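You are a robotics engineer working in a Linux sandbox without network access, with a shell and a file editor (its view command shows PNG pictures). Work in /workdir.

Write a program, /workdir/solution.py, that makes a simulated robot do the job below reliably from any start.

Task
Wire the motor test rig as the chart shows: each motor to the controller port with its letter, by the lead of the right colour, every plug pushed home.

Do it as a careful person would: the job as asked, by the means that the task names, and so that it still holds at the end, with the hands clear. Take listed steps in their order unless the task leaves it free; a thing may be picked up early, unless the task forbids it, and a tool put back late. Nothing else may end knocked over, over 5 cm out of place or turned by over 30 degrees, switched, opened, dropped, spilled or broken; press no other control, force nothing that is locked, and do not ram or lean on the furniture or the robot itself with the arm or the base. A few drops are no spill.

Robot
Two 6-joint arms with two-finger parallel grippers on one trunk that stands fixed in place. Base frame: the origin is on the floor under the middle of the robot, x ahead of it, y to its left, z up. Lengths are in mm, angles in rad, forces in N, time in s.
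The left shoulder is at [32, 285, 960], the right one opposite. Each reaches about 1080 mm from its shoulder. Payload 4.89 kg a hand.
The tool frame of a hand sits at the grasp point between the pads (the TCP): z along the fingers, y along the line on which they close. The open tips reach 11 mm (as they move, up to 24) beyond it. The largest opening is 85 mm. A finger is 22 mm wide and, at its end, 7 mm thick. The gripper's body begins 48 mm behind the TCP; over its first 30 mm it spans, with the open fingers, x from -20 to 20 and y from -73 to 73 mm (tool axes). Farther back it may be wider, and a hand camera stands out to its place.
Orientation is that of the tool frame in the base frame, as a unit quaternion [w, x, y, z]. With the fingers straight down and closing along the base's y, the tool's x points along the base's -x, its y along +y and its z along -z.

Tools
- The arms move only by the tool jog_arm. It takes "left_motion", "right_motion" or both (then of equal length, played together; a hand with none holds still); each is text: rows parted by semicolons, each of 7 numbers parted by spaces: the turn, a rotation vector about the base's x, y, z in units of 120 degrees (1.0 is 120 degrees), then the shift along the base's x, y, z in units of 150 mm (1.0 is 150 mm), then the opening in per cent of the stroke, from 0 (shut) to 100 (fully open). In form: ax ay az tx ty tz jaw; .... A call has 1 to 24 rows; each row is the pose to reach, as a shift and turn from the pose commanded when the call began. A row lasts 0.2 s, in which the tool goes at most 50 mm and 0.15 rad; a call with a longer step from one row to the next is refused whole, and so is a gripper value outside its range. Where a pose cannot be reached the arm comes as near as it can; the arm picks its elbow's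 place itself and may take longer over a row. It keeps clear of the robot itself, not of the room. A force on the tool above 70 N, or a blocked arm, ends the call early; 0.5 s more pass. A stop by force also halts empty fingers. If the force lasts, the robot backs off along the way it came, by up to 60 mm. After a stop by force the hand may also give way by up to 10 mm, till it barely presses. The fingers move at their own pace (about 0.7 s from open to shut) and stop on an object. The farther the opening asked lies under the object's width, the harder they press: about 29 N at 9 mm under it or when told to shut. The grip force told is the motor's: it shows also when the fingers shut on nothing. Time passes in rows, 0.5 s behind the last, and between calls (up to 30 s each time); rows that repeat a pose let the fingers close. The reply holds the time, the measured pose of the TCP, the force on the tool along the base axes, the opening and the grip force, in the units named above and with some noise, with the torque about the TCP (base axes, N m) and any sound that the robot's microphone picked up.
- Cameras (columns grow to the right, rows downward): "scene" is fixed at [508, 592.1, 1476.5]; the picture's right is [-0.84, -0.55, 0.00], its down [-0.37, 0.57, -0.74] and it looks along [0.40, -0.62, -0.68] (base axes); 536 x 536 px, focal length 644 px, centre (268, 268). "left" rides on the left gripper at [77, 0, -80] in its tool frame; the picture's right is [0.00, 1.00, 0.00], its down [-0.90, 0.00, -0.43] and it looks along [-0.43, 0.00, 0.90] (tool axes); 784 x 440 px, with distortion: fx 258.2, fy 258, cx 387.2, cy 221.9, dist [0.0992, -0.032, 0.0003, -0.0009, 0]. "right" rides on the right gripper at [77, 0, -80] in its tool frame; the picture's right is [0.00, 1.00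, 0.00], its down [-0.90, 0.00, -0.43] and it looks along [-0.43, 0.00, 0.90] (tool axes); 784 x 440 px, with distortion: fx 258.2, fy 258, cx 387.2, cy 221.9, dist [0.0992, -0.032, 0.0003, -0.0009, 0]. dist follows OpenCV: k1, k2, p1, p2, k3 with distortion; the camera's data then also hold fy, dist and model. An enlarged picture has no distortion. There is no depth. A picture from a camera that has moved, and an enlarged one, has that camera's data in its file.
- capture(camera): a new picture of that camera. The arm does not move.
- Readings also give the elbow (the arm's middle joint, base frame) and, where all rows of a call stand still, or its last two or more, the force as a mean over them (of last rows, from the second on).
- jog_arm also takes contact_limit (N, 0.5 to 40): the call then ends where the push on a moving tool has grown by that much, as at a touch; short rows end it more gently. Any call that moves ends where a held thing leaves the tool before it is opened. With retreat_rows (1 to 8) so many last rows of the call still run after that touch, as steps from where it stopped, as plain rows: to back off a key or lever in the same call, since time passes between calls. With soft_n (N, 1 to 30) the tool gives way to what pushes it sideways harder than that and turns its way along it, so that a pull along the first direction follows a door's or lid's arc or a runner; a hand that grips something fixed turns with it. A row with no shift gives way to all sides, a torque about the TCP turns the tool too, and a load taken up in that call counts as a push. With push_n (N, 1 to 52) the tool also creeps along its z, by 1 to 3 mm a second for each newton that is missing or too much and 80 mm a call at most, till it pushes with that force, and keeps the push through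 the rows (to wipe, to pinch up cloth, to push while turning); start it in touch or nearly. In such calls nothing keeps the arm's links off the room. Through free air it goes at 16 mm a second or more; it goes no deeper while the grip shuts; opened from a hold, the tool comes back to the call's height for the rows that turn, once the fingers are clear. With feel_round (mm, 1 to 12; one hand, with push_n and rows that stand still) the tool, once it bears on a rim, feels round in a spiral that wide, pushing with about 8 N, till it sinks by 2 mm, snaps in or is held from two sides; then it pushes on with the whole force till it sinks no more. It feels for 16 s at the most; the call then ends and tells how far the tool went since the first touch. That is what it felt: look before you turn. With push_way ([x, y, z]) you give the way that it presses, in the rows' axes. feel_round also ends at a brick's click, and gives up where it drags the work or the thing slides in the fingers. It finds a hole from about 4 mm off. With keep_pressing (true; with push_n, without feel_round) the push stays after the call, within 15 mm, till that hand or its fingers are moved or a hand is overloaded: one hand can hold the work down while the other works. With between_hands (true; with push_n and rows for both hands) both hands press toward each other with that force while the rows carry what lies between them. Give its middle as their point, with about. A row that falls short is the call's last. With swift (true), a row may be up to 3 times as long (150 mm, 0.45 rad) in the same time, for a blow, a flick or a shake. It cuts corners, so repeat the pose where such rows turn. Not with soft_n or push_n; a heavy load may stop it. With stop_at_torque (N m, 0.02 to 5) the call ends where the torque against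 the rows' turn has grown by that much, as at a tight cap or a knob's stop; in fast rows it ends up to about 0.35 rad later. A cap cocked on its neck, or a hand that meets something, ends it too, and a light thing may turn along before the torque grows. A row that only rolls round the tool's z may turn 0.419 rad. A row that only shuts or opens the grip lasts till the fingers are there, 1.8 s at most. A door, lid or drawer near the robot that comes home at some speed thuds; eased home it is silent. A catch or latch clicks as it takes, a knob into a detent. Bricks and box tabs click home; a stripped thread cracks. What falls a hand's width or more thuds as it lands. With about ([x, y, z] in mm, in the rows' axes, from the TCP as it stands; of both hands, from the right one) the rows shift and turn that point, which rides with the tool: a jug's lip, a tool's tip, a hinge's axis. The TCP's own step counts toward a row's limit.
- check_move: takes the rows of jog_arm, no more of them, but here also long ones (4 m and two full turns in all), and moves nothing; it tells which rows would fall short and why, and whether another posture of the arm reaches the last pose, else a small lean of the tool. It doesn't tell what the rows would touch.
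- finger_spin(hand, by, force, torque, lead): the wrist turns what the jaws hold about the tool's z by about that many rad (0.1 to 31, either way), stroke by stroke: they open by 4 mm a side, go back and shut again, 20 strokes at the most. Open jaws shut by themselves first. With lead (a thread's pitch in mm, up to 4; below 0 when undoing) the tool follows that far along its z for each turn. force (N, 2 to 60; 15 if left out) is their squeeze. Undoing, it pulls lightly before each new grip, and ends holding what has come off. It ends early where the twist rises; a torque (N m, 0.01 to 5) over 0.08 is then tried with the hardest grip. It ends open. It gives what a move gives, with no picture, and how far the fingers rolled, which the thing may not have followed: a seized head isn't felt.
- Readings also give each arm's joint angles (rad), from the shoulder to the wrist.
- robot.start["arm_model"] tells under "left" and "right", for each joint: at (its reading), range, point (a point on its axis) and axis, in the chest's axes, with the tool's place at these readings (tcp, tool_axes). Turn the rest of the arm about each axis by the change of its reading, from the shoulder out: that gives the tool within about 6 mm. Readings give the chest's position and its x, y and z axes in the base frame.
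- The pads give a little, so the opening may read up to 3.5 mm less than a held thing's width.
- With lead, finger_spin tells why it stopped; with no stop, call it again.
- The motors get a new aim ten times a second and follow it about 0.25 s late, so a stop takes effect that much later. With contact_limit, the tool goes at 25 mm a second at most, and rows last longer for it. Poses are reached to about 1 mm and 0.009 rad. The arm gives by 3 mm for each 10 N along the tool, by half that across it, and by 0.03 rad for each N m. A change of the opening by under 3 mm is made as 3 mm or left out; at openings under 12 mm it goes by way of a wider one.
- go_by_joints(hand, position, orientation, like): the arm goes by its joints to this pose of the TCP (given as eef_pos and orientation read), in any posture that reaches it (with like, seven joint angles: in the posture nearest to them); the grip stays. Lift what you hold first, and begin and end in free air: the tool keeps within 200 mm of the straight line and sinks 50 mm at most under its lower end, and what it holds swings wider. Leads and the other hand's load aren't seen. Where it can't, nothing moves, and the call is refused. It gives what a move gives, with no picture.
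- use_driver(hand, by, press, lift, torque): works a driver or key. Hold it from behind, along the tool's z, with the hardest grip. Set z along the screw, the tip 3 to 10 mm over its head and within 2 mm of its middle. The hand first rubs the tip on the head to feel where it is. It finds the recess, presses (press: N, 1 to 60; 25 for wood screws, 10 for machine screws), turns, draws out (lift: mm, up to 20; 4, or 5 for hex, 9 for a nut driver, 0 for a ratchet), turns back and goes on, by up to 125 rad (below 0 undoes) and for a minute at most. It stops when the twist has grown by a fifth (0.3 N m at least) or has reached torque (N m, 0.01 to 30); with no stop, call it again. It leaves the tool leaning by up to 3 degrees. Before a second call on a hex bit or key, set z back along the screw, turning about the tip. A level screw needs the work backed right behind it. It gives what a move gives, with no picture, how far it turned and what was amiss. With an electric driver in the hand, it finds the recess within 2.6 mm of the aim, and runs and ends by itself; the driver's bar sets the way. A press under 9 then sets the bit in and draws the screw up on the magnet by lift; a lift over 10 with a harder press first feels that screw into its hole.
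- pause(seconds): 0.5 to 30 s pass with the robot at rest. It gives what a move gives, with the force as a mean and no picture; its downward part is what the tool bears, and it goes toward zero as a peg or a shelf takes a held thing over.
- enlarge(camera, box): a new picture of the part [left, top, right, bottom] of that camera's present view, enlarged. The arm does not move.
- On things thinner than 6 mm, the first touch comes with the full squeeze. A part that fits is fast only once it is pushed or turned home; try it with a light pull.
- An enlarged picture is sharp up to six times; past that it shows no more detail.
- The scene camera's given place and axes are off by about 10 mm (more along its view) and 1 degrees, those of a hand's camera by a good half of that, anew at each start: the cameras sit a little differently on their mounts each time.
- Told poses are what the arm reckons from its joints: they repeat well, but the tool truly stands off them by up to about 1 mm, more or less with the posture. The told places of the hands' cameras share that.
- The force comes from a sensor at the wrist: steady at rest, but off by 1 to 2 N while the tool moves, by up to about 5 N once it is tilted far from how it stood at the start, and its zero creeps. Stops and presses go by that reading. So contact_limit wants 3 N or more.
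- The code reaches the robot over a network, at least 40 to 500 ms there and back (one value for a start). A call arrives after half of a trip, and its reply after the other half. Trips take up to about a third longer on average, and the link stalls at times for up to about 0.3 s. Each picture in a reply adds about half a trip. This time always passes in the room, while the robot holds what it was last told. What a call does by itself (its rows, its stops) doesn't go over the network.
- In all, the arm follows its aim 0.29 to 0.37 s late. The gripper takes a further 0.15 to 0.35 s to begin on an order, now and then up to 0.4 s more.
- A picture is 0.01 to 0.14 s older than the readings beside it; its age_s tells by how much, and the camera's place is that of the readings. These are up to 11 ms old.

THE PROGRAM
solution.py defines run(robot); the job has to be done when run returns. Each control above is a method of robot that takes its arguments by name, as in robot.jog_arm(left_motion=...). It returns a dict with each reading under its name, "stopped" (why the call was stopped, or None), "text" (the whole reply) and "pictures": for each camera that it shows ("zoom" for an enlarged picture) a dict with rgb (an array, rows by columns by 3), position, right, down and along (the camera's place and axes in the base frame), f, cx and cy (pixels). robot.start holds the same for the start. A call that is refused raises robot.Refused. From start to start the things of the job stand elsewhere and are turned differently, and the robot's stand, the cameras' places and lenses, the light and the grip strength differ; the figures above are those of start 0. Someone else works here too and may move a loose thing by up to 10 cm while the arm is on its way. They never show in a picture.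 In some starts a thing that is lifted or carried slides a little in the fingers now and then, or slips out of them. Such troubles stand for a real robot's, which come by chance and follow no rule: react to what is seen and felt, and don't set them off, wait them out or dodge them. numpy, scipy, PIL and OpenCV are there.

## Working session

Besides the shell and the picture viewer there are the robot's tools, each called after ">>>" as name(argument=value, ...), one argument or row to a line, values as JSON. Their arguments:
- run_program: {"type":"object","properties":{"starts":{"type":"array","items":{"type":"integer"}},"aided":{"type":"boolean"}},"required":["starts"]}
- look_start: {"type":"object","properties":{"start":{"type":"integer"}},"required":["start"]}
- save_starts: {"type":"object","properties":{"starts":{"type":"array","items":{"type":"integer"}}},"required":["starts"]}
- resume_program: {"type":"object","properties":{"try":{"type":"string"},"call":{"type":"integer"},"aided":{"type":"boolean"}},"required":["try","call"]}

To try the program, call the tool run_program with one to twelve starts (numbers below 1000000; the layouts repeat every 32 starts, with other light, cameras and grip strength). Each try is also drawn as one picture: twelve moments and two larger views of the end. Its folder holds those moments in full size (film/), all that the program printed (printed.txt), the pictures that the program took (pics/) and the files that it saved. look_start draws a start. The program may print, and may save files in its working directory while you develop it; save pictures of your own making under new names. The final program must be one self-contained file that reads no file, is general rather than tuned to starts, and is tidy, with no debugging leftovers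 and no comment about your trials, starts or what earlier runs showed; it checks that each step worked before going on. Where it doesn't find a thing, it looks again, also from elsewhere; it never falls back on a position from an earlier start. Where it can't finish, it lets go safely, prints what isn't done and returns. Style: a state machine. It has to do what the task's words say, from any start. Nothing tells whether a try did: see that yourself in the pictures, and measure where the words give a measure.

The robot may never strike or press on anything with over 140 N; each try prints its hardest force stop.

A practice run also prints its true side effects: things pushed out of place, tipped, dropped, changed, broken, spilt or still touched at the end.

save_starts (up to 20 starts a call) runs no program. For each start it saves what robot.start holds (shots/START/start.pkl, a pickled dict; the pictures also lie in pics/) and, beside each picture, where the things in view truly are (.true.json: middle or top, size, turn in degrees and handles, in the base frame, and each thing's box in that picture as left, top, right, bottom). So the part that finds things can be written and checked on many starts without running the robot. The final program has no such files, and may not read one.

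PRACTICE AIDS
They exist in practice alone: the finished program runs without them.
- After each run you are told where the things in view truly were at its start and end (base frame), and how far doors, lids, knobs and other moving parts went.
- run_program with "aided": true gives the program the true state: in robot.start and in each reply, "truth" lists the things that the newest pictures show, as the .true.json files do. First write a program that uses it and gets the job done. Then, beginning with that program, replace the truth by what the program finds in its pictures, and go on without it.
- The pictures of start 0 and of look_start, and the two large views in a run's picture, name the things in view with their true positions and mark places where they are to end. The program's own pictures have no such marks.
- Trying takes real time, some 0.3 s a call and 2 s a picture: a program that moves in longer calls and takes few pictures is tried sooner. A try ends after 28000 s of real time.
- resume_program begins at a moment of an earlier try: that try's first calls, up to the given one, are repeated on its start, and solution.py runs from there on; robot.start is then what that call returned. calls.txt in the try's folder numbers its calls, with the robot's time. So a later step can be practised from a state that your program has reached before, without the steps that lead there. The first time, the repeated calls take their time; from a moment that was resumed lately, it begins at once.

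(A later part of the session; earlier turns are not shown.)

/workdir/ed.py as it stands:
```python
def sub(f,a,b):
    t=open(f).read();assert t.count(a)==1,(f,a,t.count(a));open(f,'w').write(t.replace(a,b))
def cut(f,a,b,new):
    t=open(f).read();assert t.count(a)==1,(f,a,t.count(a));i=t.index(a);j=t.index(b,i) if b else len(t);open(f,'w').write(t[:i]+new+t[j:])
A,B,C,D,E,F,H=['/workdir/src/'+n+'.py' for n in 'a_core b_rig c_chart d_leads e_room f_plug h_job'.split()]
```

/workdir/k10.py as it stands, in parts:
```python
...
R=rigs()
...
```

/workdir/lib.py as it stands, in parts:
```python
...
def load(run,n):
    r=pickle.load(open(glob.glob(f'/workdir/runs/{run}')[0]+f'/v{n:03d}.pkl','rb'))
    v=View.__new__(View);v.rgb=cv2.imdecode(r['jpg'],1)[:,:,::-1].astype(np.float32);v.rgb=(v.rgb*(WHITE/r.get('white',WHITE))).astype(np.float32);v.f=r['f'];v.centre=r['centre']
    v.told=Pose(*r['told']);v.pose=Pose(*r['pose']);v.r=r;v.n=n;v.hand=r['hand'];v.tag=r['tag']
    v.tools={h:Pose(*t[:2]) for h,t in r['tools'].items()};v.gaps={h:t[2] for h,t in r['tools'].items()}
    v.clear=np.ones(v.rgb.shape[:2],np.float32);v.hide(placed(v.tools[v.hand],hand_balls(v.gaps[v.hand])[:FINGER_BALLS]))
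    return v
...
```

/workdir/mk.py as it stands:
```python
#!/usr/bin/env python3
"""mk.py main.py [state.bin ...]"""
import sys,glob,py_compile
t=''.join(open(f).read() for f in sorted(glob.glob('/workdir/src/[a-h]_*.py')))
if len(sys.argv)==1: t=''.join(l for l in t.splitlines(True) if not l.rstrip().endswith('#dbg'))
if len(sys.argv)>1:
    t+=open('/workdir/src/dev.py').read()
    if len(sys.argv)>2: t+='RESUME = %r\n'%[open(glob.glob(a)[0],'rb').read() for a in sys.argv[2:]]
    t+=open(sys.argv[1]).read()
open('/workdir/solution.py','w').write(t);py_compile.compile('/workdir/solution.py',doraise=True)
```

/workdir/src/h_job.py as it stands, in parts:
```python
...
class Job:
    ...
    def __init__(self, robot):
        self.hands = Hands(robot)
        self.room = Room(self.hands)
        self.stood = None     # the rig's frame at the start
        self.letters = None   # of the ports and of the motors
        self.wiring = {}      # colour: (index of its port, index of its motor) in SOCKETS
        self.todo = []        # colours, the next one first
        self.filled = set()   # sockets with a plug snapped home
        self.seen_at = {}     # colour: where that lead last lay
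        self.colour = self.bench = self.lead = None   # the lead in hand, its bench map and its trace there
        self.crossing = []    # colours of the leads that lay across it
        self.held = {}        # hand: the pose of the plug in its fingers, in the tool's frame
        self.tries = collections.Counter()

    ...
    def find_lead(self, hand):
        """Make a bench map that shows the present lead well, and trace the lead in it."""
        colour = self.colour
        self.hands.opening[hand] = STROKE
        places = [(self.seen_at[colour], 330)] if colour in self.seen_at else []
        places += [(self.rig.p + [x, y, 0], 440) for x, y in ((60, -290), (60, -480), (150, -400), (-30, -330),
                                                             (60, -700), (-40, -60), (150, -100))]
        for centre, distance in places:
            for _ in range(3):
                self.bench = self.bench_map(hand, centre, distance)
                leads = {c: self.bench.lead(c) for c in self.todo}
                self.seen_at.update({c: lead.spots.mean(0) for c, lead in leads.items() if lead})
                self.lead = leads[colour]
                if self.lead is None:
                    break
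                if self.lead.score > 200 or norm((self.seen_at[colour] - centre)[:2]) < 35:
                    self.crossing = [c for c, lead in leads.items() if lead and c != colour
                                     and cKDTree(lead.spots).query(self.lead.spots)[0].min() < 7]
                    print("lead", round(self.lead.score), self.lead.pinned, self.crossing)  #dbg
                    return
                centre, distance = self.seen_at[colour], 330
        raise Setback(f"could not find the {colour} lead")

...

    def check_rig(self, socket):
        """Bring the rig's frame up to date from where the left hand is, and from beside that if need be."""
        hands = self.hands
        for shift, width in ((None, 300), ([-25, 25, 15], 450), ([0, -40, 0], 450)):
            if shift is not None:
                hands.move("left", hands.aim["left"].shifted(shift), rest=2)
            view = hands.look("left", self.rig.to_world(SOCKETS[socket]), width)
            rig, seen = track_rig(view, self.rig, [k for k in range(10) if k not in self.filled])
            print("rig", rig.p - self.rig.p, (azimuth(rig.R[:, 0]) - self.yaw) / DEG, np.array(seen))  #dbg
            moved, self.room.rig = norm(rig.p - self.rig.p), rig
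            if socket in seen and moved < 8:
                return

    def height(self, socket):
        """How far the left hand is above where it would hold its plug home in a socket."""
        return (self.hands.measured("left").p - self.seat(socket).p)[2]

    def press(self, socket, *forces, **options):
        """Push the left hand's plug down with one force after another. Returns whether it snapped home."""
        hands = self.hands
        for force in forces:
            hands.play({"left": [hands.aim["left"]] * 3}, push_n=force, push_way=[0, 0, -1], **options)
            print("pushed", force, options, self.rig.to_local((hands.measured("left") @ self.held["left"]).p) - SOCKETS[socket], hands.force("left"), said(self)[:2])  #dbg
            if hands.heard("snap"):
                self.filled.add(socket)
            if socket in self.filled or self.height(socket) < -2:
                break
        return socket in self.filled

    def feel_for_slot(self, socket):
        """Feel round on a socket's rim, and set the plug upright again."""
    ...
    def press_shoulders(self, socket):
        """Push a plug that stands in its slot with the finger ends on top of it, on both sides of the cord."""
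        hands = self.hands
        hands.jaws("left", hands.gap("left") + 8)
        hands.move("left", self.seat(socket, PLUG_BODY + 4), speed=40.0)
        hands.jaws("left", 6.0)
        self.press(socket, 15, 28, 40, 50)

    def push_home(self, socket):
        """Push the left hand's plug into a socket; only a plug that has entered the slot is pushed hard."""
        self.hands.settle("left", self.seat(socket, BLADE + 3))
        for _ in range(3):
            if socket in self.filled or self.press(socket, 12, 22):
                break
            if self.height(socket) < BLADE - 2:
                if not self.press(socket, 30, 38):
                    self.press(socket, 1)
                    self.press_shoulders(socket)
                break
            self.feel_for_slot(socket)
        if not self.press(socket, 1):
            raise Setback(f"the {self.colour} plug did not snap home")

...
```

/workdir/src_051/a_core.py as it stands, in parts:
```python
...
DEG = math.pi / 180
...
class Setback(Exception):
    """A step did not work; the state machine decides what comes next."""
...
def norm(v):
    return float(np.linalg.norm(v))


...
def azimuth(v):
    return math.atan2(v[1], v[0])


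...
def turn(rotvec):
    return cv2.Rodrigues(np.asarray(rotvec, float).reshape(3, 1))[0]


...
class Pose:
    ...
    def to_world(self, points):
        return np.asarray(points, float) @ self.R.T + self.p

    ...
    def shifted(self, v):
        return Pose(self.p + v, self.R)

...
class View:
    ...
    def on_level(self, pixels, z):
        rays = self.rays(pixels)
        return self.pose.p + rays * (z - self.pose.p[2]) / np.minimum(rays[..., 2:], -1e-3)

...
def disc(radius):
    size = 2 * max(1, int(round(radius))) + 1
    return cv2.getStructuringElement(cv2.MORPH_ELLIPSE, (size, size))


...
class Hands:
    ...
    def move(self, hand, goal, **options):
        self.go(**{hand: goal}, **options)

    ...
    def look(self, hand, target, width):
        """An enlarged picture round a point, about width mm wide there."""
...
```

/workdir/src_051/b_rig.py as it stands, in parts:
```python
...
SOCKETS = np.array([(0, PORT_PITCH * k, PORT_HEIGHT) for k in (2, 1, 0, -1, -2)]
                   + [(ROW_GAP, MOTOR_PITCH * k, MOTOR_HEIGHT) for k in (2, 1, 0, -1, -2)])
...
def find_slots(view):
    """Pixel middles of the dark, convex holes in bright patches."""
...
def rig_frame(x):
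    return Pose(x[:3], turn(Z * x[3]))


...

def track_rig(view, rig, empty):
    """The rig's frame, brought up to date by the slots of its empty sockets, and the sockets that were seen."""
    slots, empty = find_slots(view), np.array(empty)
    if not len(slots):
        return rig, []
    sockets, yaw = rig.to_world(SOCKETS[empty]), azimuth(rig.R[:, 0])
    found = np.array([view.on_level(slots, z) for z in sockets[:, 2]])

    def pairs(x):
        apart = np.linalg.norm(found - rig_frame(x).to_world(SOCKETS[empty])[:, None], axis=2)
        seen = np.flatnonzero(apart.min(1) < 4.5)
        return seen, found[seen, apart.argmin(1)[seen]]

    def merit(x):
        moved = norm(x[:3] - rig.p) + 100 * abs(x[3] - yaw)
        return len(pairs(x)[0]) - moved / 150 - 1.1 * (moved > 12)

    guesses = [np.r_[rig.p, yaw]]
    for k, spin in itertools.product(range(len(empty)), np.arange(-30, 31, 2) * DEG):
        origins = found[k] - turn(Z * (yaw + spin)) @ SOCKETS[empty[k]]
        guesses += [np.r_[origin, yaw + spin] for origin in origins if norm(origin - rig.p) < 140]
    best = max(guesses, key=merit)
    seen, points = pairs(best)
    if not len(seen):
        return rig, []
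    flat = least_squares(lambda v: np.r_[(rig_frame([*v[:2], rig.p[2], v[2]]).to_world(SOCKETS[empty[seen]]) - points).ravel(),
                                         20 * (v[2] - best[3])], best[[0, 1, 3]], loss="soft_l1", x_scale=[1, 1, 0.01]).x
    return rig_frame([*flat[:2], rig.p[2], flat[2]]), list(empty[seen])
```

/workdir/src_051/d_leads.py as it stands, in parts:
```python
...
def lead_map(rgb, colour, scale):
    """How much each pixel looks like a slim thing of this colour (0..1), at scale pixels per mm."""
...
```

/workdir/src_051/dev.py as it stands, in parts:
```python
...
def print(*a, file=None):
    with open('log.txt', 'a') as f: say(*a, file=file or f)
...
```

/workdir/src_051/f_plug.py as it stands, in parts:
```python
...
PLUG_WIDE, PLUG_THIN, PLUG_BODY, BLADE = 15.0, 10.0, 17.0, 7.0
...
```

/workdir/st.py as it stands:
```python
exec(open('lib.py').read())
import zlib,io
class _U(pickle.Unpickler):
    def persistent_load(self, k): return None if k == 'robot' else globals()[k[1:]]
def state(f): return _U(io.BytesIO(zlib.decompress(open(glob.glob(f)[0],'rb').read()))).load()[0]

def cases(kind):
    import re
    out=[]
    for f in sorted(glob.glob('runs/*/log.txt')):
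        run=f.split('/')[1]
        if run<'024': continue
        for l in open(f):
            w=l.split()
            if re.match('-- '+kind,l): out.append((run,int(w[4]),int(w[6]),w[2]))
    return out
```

```bash
cd /workdir && cat > e2.py <<'EOF'
from ed import *
cut(H,'''        for _ in range(3):
            if socket in self.filled or self.press(socket, 12, 22):''','''        if not self.press(socket, 1):
            raise''','''        for attempt in range(4):
            if attempt:
                self.feel_for_slot(socket)
            if socket in self.filled or self.press(socket, 12, 22):
                break
            if self.height(socket) < BLADE - 2:
                if not (self.press(socket, 30, 38) or self.press(socket, 1)):
                    self.press_shoulders(socket)
                break
''')
cut(B,'def track_rig(',None,'''def find_plugs(view, colour, scale):
    """Pixel middles of the patches of a colour that are too thick for a cord."""
    mask = (lead_map(view.rgb, colour, scale) > 0.5).astype(np.uint8)
    return cv2.connectedComponentsWithStats(cv2.morphologyEx(mask, cv2.MORPH_OPEN, disc(3.8 * scale)))[3][1:]


def track_rig(view, rig, plugs):
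    """The rig's frame, brought up to date by its empty slots and its plugs (socket: colour); the sockets seen."""
    scale, yaw = view.scale(rig.to_world(SOCKETS.mean(0))), azimuth(rig.R[:, 0])
    pixels = {c: find_plugs(view, c, scale) for c in set(plugs.values())}
    pixels[None] = find_slots(view)
    filled = np.isin(np.arange(len(SOCKETS)), list(plugs))
    marks = SOCKETS + np.outer(filled, Z) * PLUG_BODY / 2
    found = np.full((len(marks), 1 + max(map(len, pixels.values())), 3), 1e6)
    for k, mark in enumerate(marks):
        points = view.on_level(pixels[plugs.get(k)], rig.p[2] + mark[2])
        found[k, :len(points)] = points

    def pairs(x):
        apart = np.linalg.norm(found - rig_frame(x).to_world(marks)[:, None], axis=2)
        seen = np.flatnonzero(apart.min(1) < 4.5)
        return seen, found[seen, apart.argmin(1)[seen]]

    def merit(x):
        moved = norm(x[:3] - rig.p) + 100 * abs(x[3] - yaw)
        return len(pairs(x)[0]) - moved / 150 - 1.1 * (moved > 12)

    guesses = [np.r_[rig.p, yaw]]
    for k, spin in itertools.product(range(len(marks)), np.arange(-30, 31, 2) * DEG):
        origins = found[k] - turn(Z * (yaw + spin)) @ marks[k]
        guesses += [np.r_[origin, yaw + spin] for origin in origins if norm(origin - rig.p) < 140]
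    best = max(guesses, key=merit)
    seen, points = pairs(best)

    def flat(v):
        return rig_frame([*v[:2], rig.p[2], v[2]])

    def misfit(v):
        # A plug's middle is known far less well than a slot's.
        apart = (flat(v).to_world(marks[seen]) - points) * np.where(filled[seen], 0.1, 1.0)[:, None]
        return np.r_[apart.ravel(), (v - best[[0, 1, 3]]) * [0.15, 0.15, 20]]

    return flat(least_squares(misfit, best[[0, 1, 3]], loss="soft_l1", x_scale=[1, 1, 0.01]).x), list(seen)
''')
sub(H,'self.filled = set()   # sockets with a plug snapped home','self.filled = {}      # socket: colour of the plug that snapped home in it')
t=open(H).read().replace('self.filled.add(socket)','self.filled[socket] = self.colour');open(H,'w').write(t)
cut(H,'    def check_rig(','    def height(','''    def check_rig(self, socket):
        """Bring the rig's frame up to date from where the left hand is, and from beside that if need be."""
        hands, steady = self.hands, False
        for shift, width in ((None, 300), ([-25, 25, 15], 450), ([0, -40, 0], 450)):
            if shift is not None:
                hands.move("left", hands.aim["left"].shifted(shift), rest=2)
            view = hands.look("left", self.rig.to_world(SOCKETS[socket]), width)
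            rig, seen = track_rig(view, self.rig, self.filled)
            print("rig", rig.p - self.rig.p, (azimuth(rig.R[:, 0]) - self.yaw) / DEG, np.array(seen))  #dbg
            moved, self.room.rig = norm(rig.p - self.rig.p), rig
            if socket in seen and moved < 8:
                return
            steady = moved < 8 and (steady or len(seen) >= 3)
        if not steady:
            raise Setback("the rig's sockets are not to be seen")

''')
EOF
python3 e2.py && ./mk.py && cat > k33.py <<'EOF'
exec(open('st.py').read())
import sys,re
for d in sorted(glob.glob(f'runs/{sys.argv[1]}_*')):
    run=d.split('/')[1]
    for kind in ('plug_motor','plug_port'):
        for l in open(d+'/log.txt'):
            if l.startswith('-- '+kind):
                w=l.split();call,pic=int(w[4]),int(w[6])
                job=state(f'{d}/state_{call:03d}_{kind}.bin')
                try: v=load(run,pic)
                except FileNotFoundError: continue
                if v.tag!='check_rig': continue
                filled={k:c for c,ks in job.wiring.items() for k in ks if k in job.filled}
                t=time.time();rig,seen=track_rig(v,job.rig,filled)
                s=job.wiring[job.colour][kind=='plug_motor']
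                dd=rig.to_world(SOCKETS[s])-job.rig.to_world(SOCKETS[s])
                print(run[9:],kind[5],job.colour[0],pic,dd[:2],round((azimuth(rig.R[:,0])-job.yaw)/DEG,1),'T' if s in seen else '-','e',sum(k not in filled for k in seen),'/',10-len(filled),'p',sum(k in filled for k in seen),'/',len(filled),round(time.time()-t,1))
EOF
python3 k33.py 051 | column -c 200
```

```text
bash: column: command not found
```

```bash
cd /workdir && python3 k33.py 051 | paste - - | cut -c1-170
```

```text
34 m g 23 [-0.51 -0.53] -0.1 T e 1 / 10 p 0 / 0 0.1	34 m y 39 [-0.65 -0.32] -0.1 T e 2 / 8 p 0 / 2 0.1
34 m r 56 [-0.29  0.38] 0.2 T e 3 / 6 p 3 / 4 0.1	34 m w 72 [-0.02  0.13] 0.0 T e 3 / 4 p 3 / 6 0.2
34 m b 87 [ -5.91 -11.37] -5.3 T e 1 / 2 p 3 / 8 0.3	34 p g 27 [0.76 0.45] 0.1 T e 7 / 9 p 1 / 1 0.2
34 p y 43 [0.3  0.25] -0.1 T e 6 / 7 p 2 / 3 0.2	34 p r 60 [ 0.53 -0.08] -0.1 T e 3 / 5 p 3 / 5 0.2
34 p w 76 [-0.35 -0.24] -0.0 T e 2 / 3 p 2 / 7 0.2	36 m g 22 [0.82 0.16] 0.2 T e 1 / 10 p 0 / 0 0.0
36 m y 39 [0.98 0.21] -0.1 T e 2 / 8 p 1 / 2 0.1	36 m r 54 [0.48 0.39] -0.1 T e 3 / 6 p 2 / 4 0.1
36 m w 69 [0.49 0.53] -0.0 T e 3 / 4 p 4 / 6 0.2	36 m b 84 [0.06 0.5 ] -0.1 T e 2 / 2 p 5 / 8 0.2
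36 p g 26 [-1.04 -0.08] 0.1 T e 7 / 9 p 1 / 1 0.2	36 p y 43 [-1.   -0.33] 0.0 T e 5 / 7 p 2 / 3 0.2
36 p r 58 [-1.08 -0.67] 0.3 T e 3 / 5 p 4 / 5 0.2	36 p w 73 [-0.14 -0.59] 0.0 T e 2 / 3 p 3 / 7 0.2
36 p b 88 [-0.06 -0.71] -0.1 T e 1 / 1 p 5 / 9 0.2	37 m g 43 [-0.14  0.27] -0.0 T e 1 / 10 p 0 / 0 0.1
37 m y 58 [0.22 0.47] 0.1 T e 2 / 8 p 0 / 2 0.1	37 m r 73 [0.35 0.28] 0.1 T e 3 / 6 p 2 / 4 0.1
37 m w 88 [0.37 0.19] -0.1 T e 3 / 4 p 3 / 6 0.2	37 m b 101 [0.45 0.08] 0.7 T e 1 / 2 p 4 / 8 0.3
37 p g 47 [-0.12 -0.38] -0.0 T e 7 / 9 p 1 / 1 0.2	37 p y 62 [-0.33 -0.29] -0.0 T e 5 / 7 p 2 / 3 0.2
37 p r 77 [-0.33 -0.14] -0.0 T e 3 / 5 p 3 / 5 0.2	37 p w 92 [ 0.22 -0.3 ] 0.3 T e 2 / 3 p 4 / 7 0.2
37 p b 105 [-0.67 -0.3 ] 0.3 T e 1 / 1 p 5 / 9 0.3	39 m g 49 [-0.19  0.22] -0.0 T e 1 / 10 p 0 / 0 0.0
39 p g 53 [ 0.12 -0.34] 0.1 T e 7 / 9 p 1 / 1 0.2	41 m g 25 [ 0.12 -0.09] 0.0 T e 1 / 10 p 0 / 0 0.0
41 m y 40 [ 0.14 -0.21] 0.1 T e 3 / 8 p 1 / 2 0.1	41 m r 55 [-0.07  0.07] 0.3 T e 3 / 6 p 3 / 4 0.1
41 m w 70 [-0.29  0.08] -0.0 T e 2 / 4 p 4 / 6 0.2	41 m b 83 [-1.37  0.56] 1.0 T e 1 / 2 p 5 / 8 0.2
41 p g 29 [-0.1   0.18] -0.0 T e 7 / 9 p 1 / 1 0.1	41 p y 44 [-0.08  0.22] -0.2 T e 6 / 7 p 2 / 3 0.2
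41 p r 59 [ 0.17 -0.13] 0.1 T e 3 / 5 p 3 / 5 0.2	41 p w 74 [-0.35  0.01] -0.6 T e 2 / 3 p 3 / 7 0.2
41 p b 87 [ 0.83 -0.31] 0.4 T e 1 / 1 p 5 / 9 0.3	42 m g 22 [1.09 0.05] 0.2 T e 1 / 10 p 0 / 0 0.0
42 m y 37 [ 0.88 -0.04] 0.0 T e 2 / 8 p 0 / 2 0.1	42 m r 52 [0.  0.1] 0.3 T e 3 / 6 p 2 / 4 0.2
42 m w 68 [0.57 0.31] 0.0 T e 3 / 4 p 4 / 6 0.2	42 m b 81 [-8.3   3.47] 2.5 T e 2 / 2 p 5 / 8 0.3
42 p g 26 [-1.53  0.4 ] -0.4 T e 7 / 9 p 1 / 1 0.2	42 p y 41 [-0.51  0.13] -0.3 T e 6 / 7 p 2 / 3 0.2
42 p r 56 [-0.84 -0.21] -0.0 T e 3 / 5 p 4 / 5 0.2	42 p w 72 [-0.14 -0.13] -2.4 T e 2 / 3 p 3 / 7 0.2
42 p b 85 [ 0.18 -0.23] 0.2 T e 1 / 1 p 5 / 9 0.3	45 m g 22 [0.22 0.41] 0.1 T e 1 / 10 p 0 / 0 0.1
45 p g 26 [-0.03 -0.45] 0.1 T e 7 / 9 p 1 / 1 0.2	47 m g 41 [-0.25  0.03] -0.1 T e 1 / 10 p 0 / 0 0.0
47 m y 56 [ 0.35 -0.25] 0.1 T e 3 / 8 p 1 / 2 0.1	47 m r 74 [0.56 0.1 ] 0.1 T e 3 / 6 p 2 / 4 0.1
47 m w 89 [ 1.01 -0.3 ] -0.1 T e 2 / 4 p 4 / 6 0.2	47 m b 102 [-0.07  0.63] 0.1 T e 1 / 2 p 3 / 8 0.2
47 p g 45 [-0.27  0.14] -0.0 T e 7 / 9 p 1 / 1 0.1	47 p y 60 [-0.55 -0.11] -0.0 T e 6 / 7 p 2 / 3 0.2
47 p r 78 [-0.66  0.26] -0.0 T e 3 / 5 p 3 / 5 0.2	47 p w 93 [-0.47  0.04] -0.1 T e 2 / 3 p 3 / 7 0.2
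47 p b 106 [ 0.09 -0.38] 0.5 T e 1 / 1 p 6 / 9 0.3	52 m g 24 [-0.29 -0.01] -0.1 T e 1 / 10 p 0 / 0 0.1
52 m y 39 [0.45 0.19] -0.0 T e 2 / 8 p 0 / 2 0.1	52 p g 28 [-0.04  0.  ] -0.0 T e 7 / 9 p 1 / 1 0.2
52 p y 43 [ 0.17 -0.03] -0.1 T e 5 / 7 p 2 / 3 0.2	53 m g 34 [0.26 0.3 ] 0.1 T e 1 / 10 p 0 / 0 0.0
53 m y 87 [0.46 0.57] 0.0 T e 2 / 8 p 0 / 2 0.1	53 p g 38 [-0.54 -0.2 ] -0.1 T e 7 / 9 p 1 / 1 0.1
59 m g 24 [0.41 0.01] 0.1 T e 1 / 10 p 0 / 0 0.0	59 m y 64 [0.19 0.06] 0.1 T e 2 / 8 p 0 / 2 0.1
59 p g 28 [-0.47 -0.12] -0.0 T e 8 / 9 p 1 / 1 0.2	59 p y 68 [-0.12 -0.02] 0.1 T e 4 / 7 p 2 / 3 0.2
59 p y 69 [-3.05  0.72] -0.7 T e 4 / 7 p 2 / 3 0.2	59 p y 70 [-1.19  1.51] -0.3 T e 4 / 7 p 2 / 3 0.2
63 m g 22 [-0.42 -0.16] -0.1 T e 1 / 10 p 0 / 0 0.0	63 m y 37 [ 0.5  -0.43] 0.1 T e 2 / 8 p 0 / 2 0.1
63 m r 52 [-0.19 -0.11] 0.3 T e 3 / 6 p 2 / 4 0.2	63 p g 26 [-0.12  0.06] -0.0 T e 7 / 9 p 1 / 1 0.2
63 p y 41 [-0.14  0.84] -0.3 T e 6 / 7 p 1 / 3 0.2	63 p r 56 [-0.04  0.15] 0.1 T e 3 / 5 p 3 / 5 0.2
```

```bash
cd /workdir && grep -h -o "SETBACK .*" runs/0[3-5]*/log.txt | sed -E 's/^SETBACK [a-z]+ //; s/(red|green|blue|yellow|white)/C/g' | cut -c1-150 | sort | uniq -c | sort -rn | head -40; grep -h -o "heard: [a-z ]*" runs/0[3-5]*/moves.txt | sort | uniq -c; grep -h -i -o -E "stopped[^']*" runs/0[3-5]*/moves.txt | sed -E 's/[0-9.]+/N/g' | sort | uniq -c | sort -rn | head
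```

```text
     11 ['plug_motor', 'together'] the two arms have no free way
      4 ['plug_motor', 'let_go', 'move', 'go', 'route'] a pose is out of the left arm's reach
      3 ['plug_port', 'push_home'] the C plug did not snap home
      3 ['pick_cord', 'grip_cord'] the C lead is no longer where it was
      2 ['take_first', 'take_hanging', 'grasp_plug'] the C plug is not where it was seen
      2 ['recover', 'move', 'go', 'check_arrival'] the left arm did not get where it should
      1 ['recover', 'lay_down', 'move', 'go', 'check_arrival'] the left arm did not get where it should
      1 ['plug_motor', 'push_home'] the C plug did not snap home
      1 ['plug_motor', 'let_go'] the fingers caught on something
      1 ['pinch_second', 'take_hanging', 'grasp_plug'] the fingers did not close squarely on the C plug
     83 heard: snap
      1 heard: thud
     96 stopped in row N (right hand): the force on the tool changed by as much as was asked; the commanded pose now lies on the row
     14 stopped in row N (left hand): the force on the tool changed by as much as was asked; the commanded pose now lies on the row
      9 stopped in row N (left hand): it sank and bears again, or is held from two sides; the commanded pose is now the measured one [
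      9 stopped in row N (left hand): it sank and bears again, or is held from two sides; the commanded pose is now the measured one
      1 stopped in row N (left hand): the force on the tool passed its limit at N N (the readings are from after the stop); the commanded pose is now the measured one [
      1 stopped in row N (left hand): the force on the tool passed its limit at N N (the readings are from after the stop); the commanded pose is now the measured one
```

```bash
cd /workdir && grep -H -E "SETBACK.*(no longer|not where)" runs/0[3-5]*/log.txt | cut -c1-160; grep -H "thud" runs/0[3-5]*/moves.txt | cut -c1-260; ls src; grep -n "def check_rig" -A16 src/h_job.py
```

```text
runs/051_start34/log.txt:SETBACK blue ['pick_cord', 'grip_cord'] the blue lead is no longer where it was
runs/051_start34/log.txt:SETBACK blue ['pick_cord', 'grip_cord'] the blue lead is no longer where it was
runs/051_start34/log.txt:SETBACK blue ['pick_cord', 'grip_cord'] the blue lead is no longer where it was
runs/051_start53/log.txt:SETBACK yellow ['take_first', 'take_hanging', 'grasp_plug'] the yellow plug is not where it was seen
runs/051_start53/log.txt:SETBACK yellow ['take_first', 'take_hanging', 'grasp_plug'] the yellow plug is not where it was seen
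runs/051_start42/moves.txt:#209 468.4 rt1241 go<move<take_hanging<take_first right 5 [ 764.4  -80.  1105.3] [ 763.7  -80.1 1105.3] F [ 0.   0.4 -1.1] gap 2.9   ['heard: thud']
a_core.py
b_rig.py
c_chart.py
d_leads.py
dev.py
e_room.py
f_plug.py
h_job.py
main.py
probe1.py
probe10.py
probe11.py
probe12.py
probe13.py
probe14.py
probe15.py
probe16.py
probe17.py
probe2.py
probe3.py
probe4.py
probe5.py
probe6.py
probe7.py
probe8.py
probe9.py
512:    def check_rig(self, socket):
513-        """Bring the rig's frame up to date from where the left hand is, and from beside that if need be."""
514-        hands, steady = self.hands, False
515-        for shift, width in ((None, 300), ([-25, 25, 15], 450), ([0, -40, 0], 450)):
516-            if shift is not None:
517-                hands.move("left", hands.aim["left"].shifted(shift), rest=2)
518-            view = hands.look("left", self.rig.to_world(SOCKETS[socket]), width)
519-            rig, seen = track_rig(view, self.rig, self.filled)
520-            print("rig", rig.p - self.rig.p, (azimuth(rig.R[:, 0]) - self.yaw) / DEG, np.array(seen))  #dbg
521-            moved, self.room.rig = norm(rig.p - self.rig.p), rig
522-            if socket in seen and moved < 8:
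523-                return
524-            steady = moved < 8 and (steady or len(seen) >= 3)
525-        if not steady:
526-            raise Setback("the rig's sockets are not to be seen")
527-
528-    def height(self, socket):
```

```bash
cd /workdir && grep -n -B3 -A3 "SETBACK" runs/051_start34/log.txt | cut -c1-170 | head -50; grep -n -B8 -A2 "not where it was seen" runs/051_start53/log.txt | cut -c1-200; grep -n -B4 -A12 "call 20[0-9] " runs/051_start42/log.txt | cut -c1-200 | head -40
```

```text
183-pushed 39 {} [  2.35  21.47 -28.88] [-3.7  8.3 35. ] []
184-pushed 46 {} [  2.5   21.96 -29.72] [-5.  10.3 42.6] []
185-pushed 1 {} [  2.39  21.48 -28.17] [1.4 9.  4.9] []
186:SETBACK blue ['plug_motor', 'push_home'] the blue plug did not snap home
187--- recover blue call 448 pic 90 t 882.7
188--- let_hang blue call 453 pic 90 t 893.3
189--- pinch_second blue call 454 pic 90 t 899.0
--
195-close fit [0.82 0.8  0.6 ] [ 0.34  0.44 -0.33] [0.71 0.8  1.22]
196-gap 14.7
197--- plug_motor blue call 478 pic 95 t 948.8
198:SETBACK blue ['plug_motor', 'together'] the two arms have no free way
199--- recover blue call 479 pic 95 t 948.8
200--- let_hang blue call 485 pic 95 t 964.5
201--- pinch_second blue call 486 pic 95 t 966.4
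--
207-close fit [0.76 0.8  0.65] [ 0.75  0.72 -1.21] [0.85 0.93 0.97]
208-gap 15.3
209--- plug_motor blue call 509 pic 100 t 1014.3
210:SETBACK blue ['plug_motor', 'together'] the two arms have no free way
211--- recover blue call 510 pic 100 t 1014.3
212-lay [ 115.2  -440.08  286.45] [   1.26 -211.95   31.45] 22.1015
213--- choose_lead blue call 521 pic 100 t 1048.0
214-lead 274 False []
215--- pick_cord blue call 523 pic 101 t 1051.1
216:SETBACK blue ['pick_cord', 'grip_cord'] the blue lead is no longer where it was
217--- recover blue call 526 pic 102 t 1056.7
218--- choose_lead blue call 528 pic 102 t 1063.2
219-lead 278 False []
220--- pick_cord blue call 530 pic 103 t 1066.3
221:SETBACK blue ['pick_cord', 'grip_cord'] the blue lead is no longer where it was
222--- recover blue call 533 pic 104 t 1071.8
223--- choose_lead blue call 535 pic 104 t 1078.4
224-lead 270 False []
225--- pick_cord blue call 537 pic 105 t 1081.5
226:SETBACK blue ['pick_cord', 'grip_cord'] the blue lead is no longer where it was
97--- pick_cord yellow call 268 pic 63 t 553.8
98-touch 1.7807299490845026 lean 20.00000000000001 [  85.95 -380.56    2.  ]
99--- lift_lead yellow call 275 pic 64 t 566.3
100--- unhook yellow call 276 pic 64 t 571.9
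101--- take_first yellow call 280 pic 66 t 579.2
102-plug fit 1.4505807259054604 (array([0.79, 0.79]), array([ 0.05,  0.02, -0.01, -0.03]))
103-plug p=[ 31.23  16.72 -36.24] tilt=60.4 nose=[ 0.86 -0.13 -0.49] wide_az=-65.9
104-close fit [0.79 0.78 0.28] [ 1.16 -0.39 -0.98] [ 0.11 -0.08  0.11]
105:SETBACK yellow ['take_first', 'take_hanging', 'grasp_plug'] the yellow plug is not where it was seen
106--- recover yellow call 291 pic 69 t 599.1
107--- lift_lead yellow call 293 pic 69 t 606.5
108--- unhook yellow call 294 pic 69 t 607.6
109-  aloft blue 270 1 0 0
110--- take_first yellow call 298 pic 71 t 615.0
111-plug fit 1.3333229625221357 (array([0.8 , 0.78]), array([ 0.05, -0.04, -0.05,  0.01]))
112-plug p=[ 30.26  14.51 -38.59] tilt=60.5 nose=[ 0.86 -0.13 -0.49] wide_az=-65.6
113-close fit [0.8  0.77 0.25] [ 0.19  0.14 -0.85] [-0.29 -0.2   0.22]
114:SETBACK yellow ['take_first', 'take_hanging', 'grasp_plug'] the yellow plug is not where it was seen
115--- recover yellow call 308 pic 74 t 633.3
116-lay [  -5.23 -513.21  287.13] [ -40.57 -260.67   32.13] 34.3075
82--- choose_lead yellow call 194 pic 42 t 434.7
83-lead 258 False ['blue']
84--- pick_cord red call 196 pic 43 t 438.5
85-touch 2.0619507195093547 lean 0.0 [ -48.84 -245.22    2.  ]
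86:-- lift_lead red call 203 pic 44 t 451.5
87:-- unhook red call 204 pic 44 t 456.6
88-  aloft blue 201 1105 0 450
89:-- take_first red call 208 pic 46 t 465.4
90-plug fit 1.5353156701191384 (array([0.82, 0.85]), array([-0.32,  0.18,  0.32, -0.  ]))
91-plug p=[  0.61 -29.67 -18.06] tilt=10.1 nose=[-0.06 -0.17 -0.98] wide_az=-108.2
92-close fit [0.82 0.85 0.84] [-0.33  0.28  0.15] [ 0.1   0.4  -0.07]
93-gap 14.7
94--- let_hang red call 220 pic 49 t 489.1
95--- pinch_second red call 224 pic 49 t 498.9
96-plug fit 1.5546553873106093 (array([0.85, 0.78]), array([ 0.18, -0.12, -0.09,  0.21]))
97-plug p=[ -0.48 -20.77  -4.55] tilt=13.5 nose=[ 0.21  0.1  -0.97] wide_az=11.4
98-close fit [0.81 0.81 0.78] [-0.41 -0.1   0.1 ] [ 0.22  0.24 -0.69]
99-gap 14.7
100--- plug_motor red call 237 pic 52 t 530.1
101-rig [-0.02 -0.19  0.  ] 0.28451618155113334 [2 4 7]
```

```bash
cd /workdir && cat pv.py; python3 pv.py 051_start34 2 640 101 102 && cp v/a.jpg v/b.jpg; python3 pv.py 051_start42 2 640 42 44 45 46
```

```text
import sys
exec(open('lib.py').read())
run=sys.argv[1];ns=[int(x) for x in sys.argv[4:]]
A=[load(run,n) for n in ns]
mont([bgr(v) for v in A],int(sys.argv[2]),int(sys.argv[3]),labels=[f'{v.n} {v.tag}' for v in A])
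```

View /workdir/v/b.jpg

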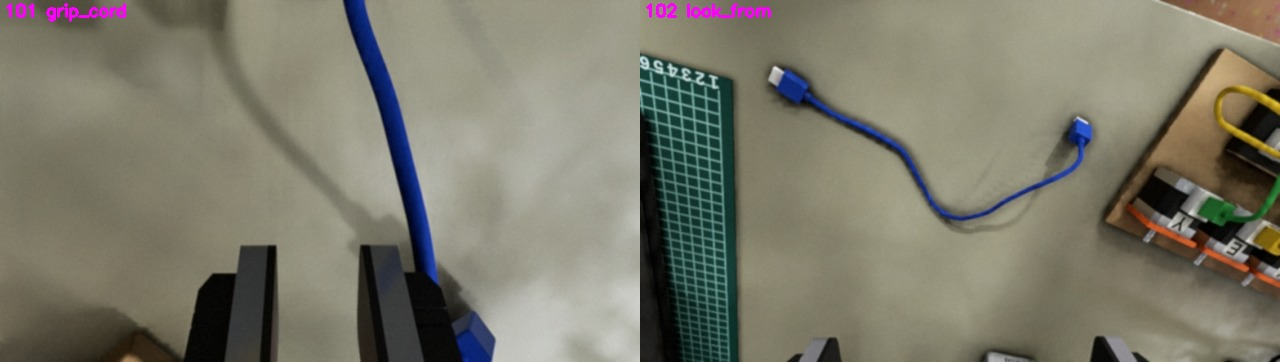

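View /workdir/v/a.jpg

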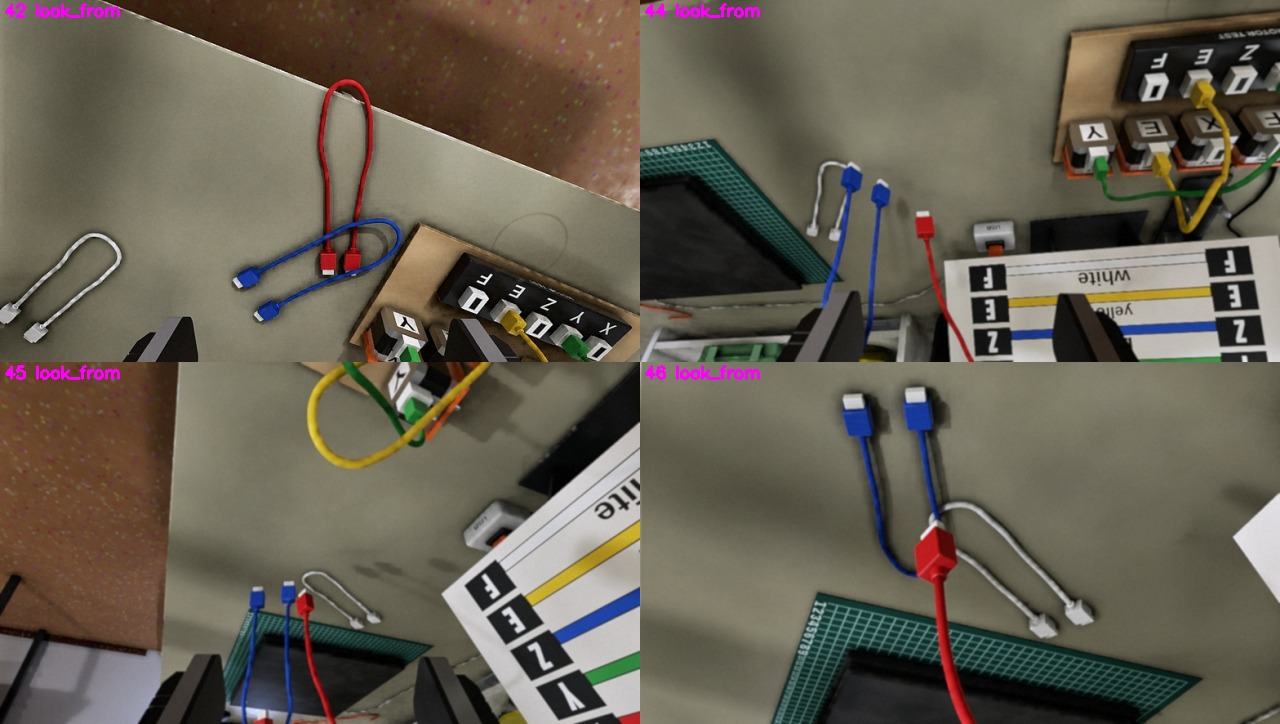

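```bash
cd /workdir && python3 pv.py 051_start53 3 480 66 67 68 71 72 73
```

```text
(no output)
```

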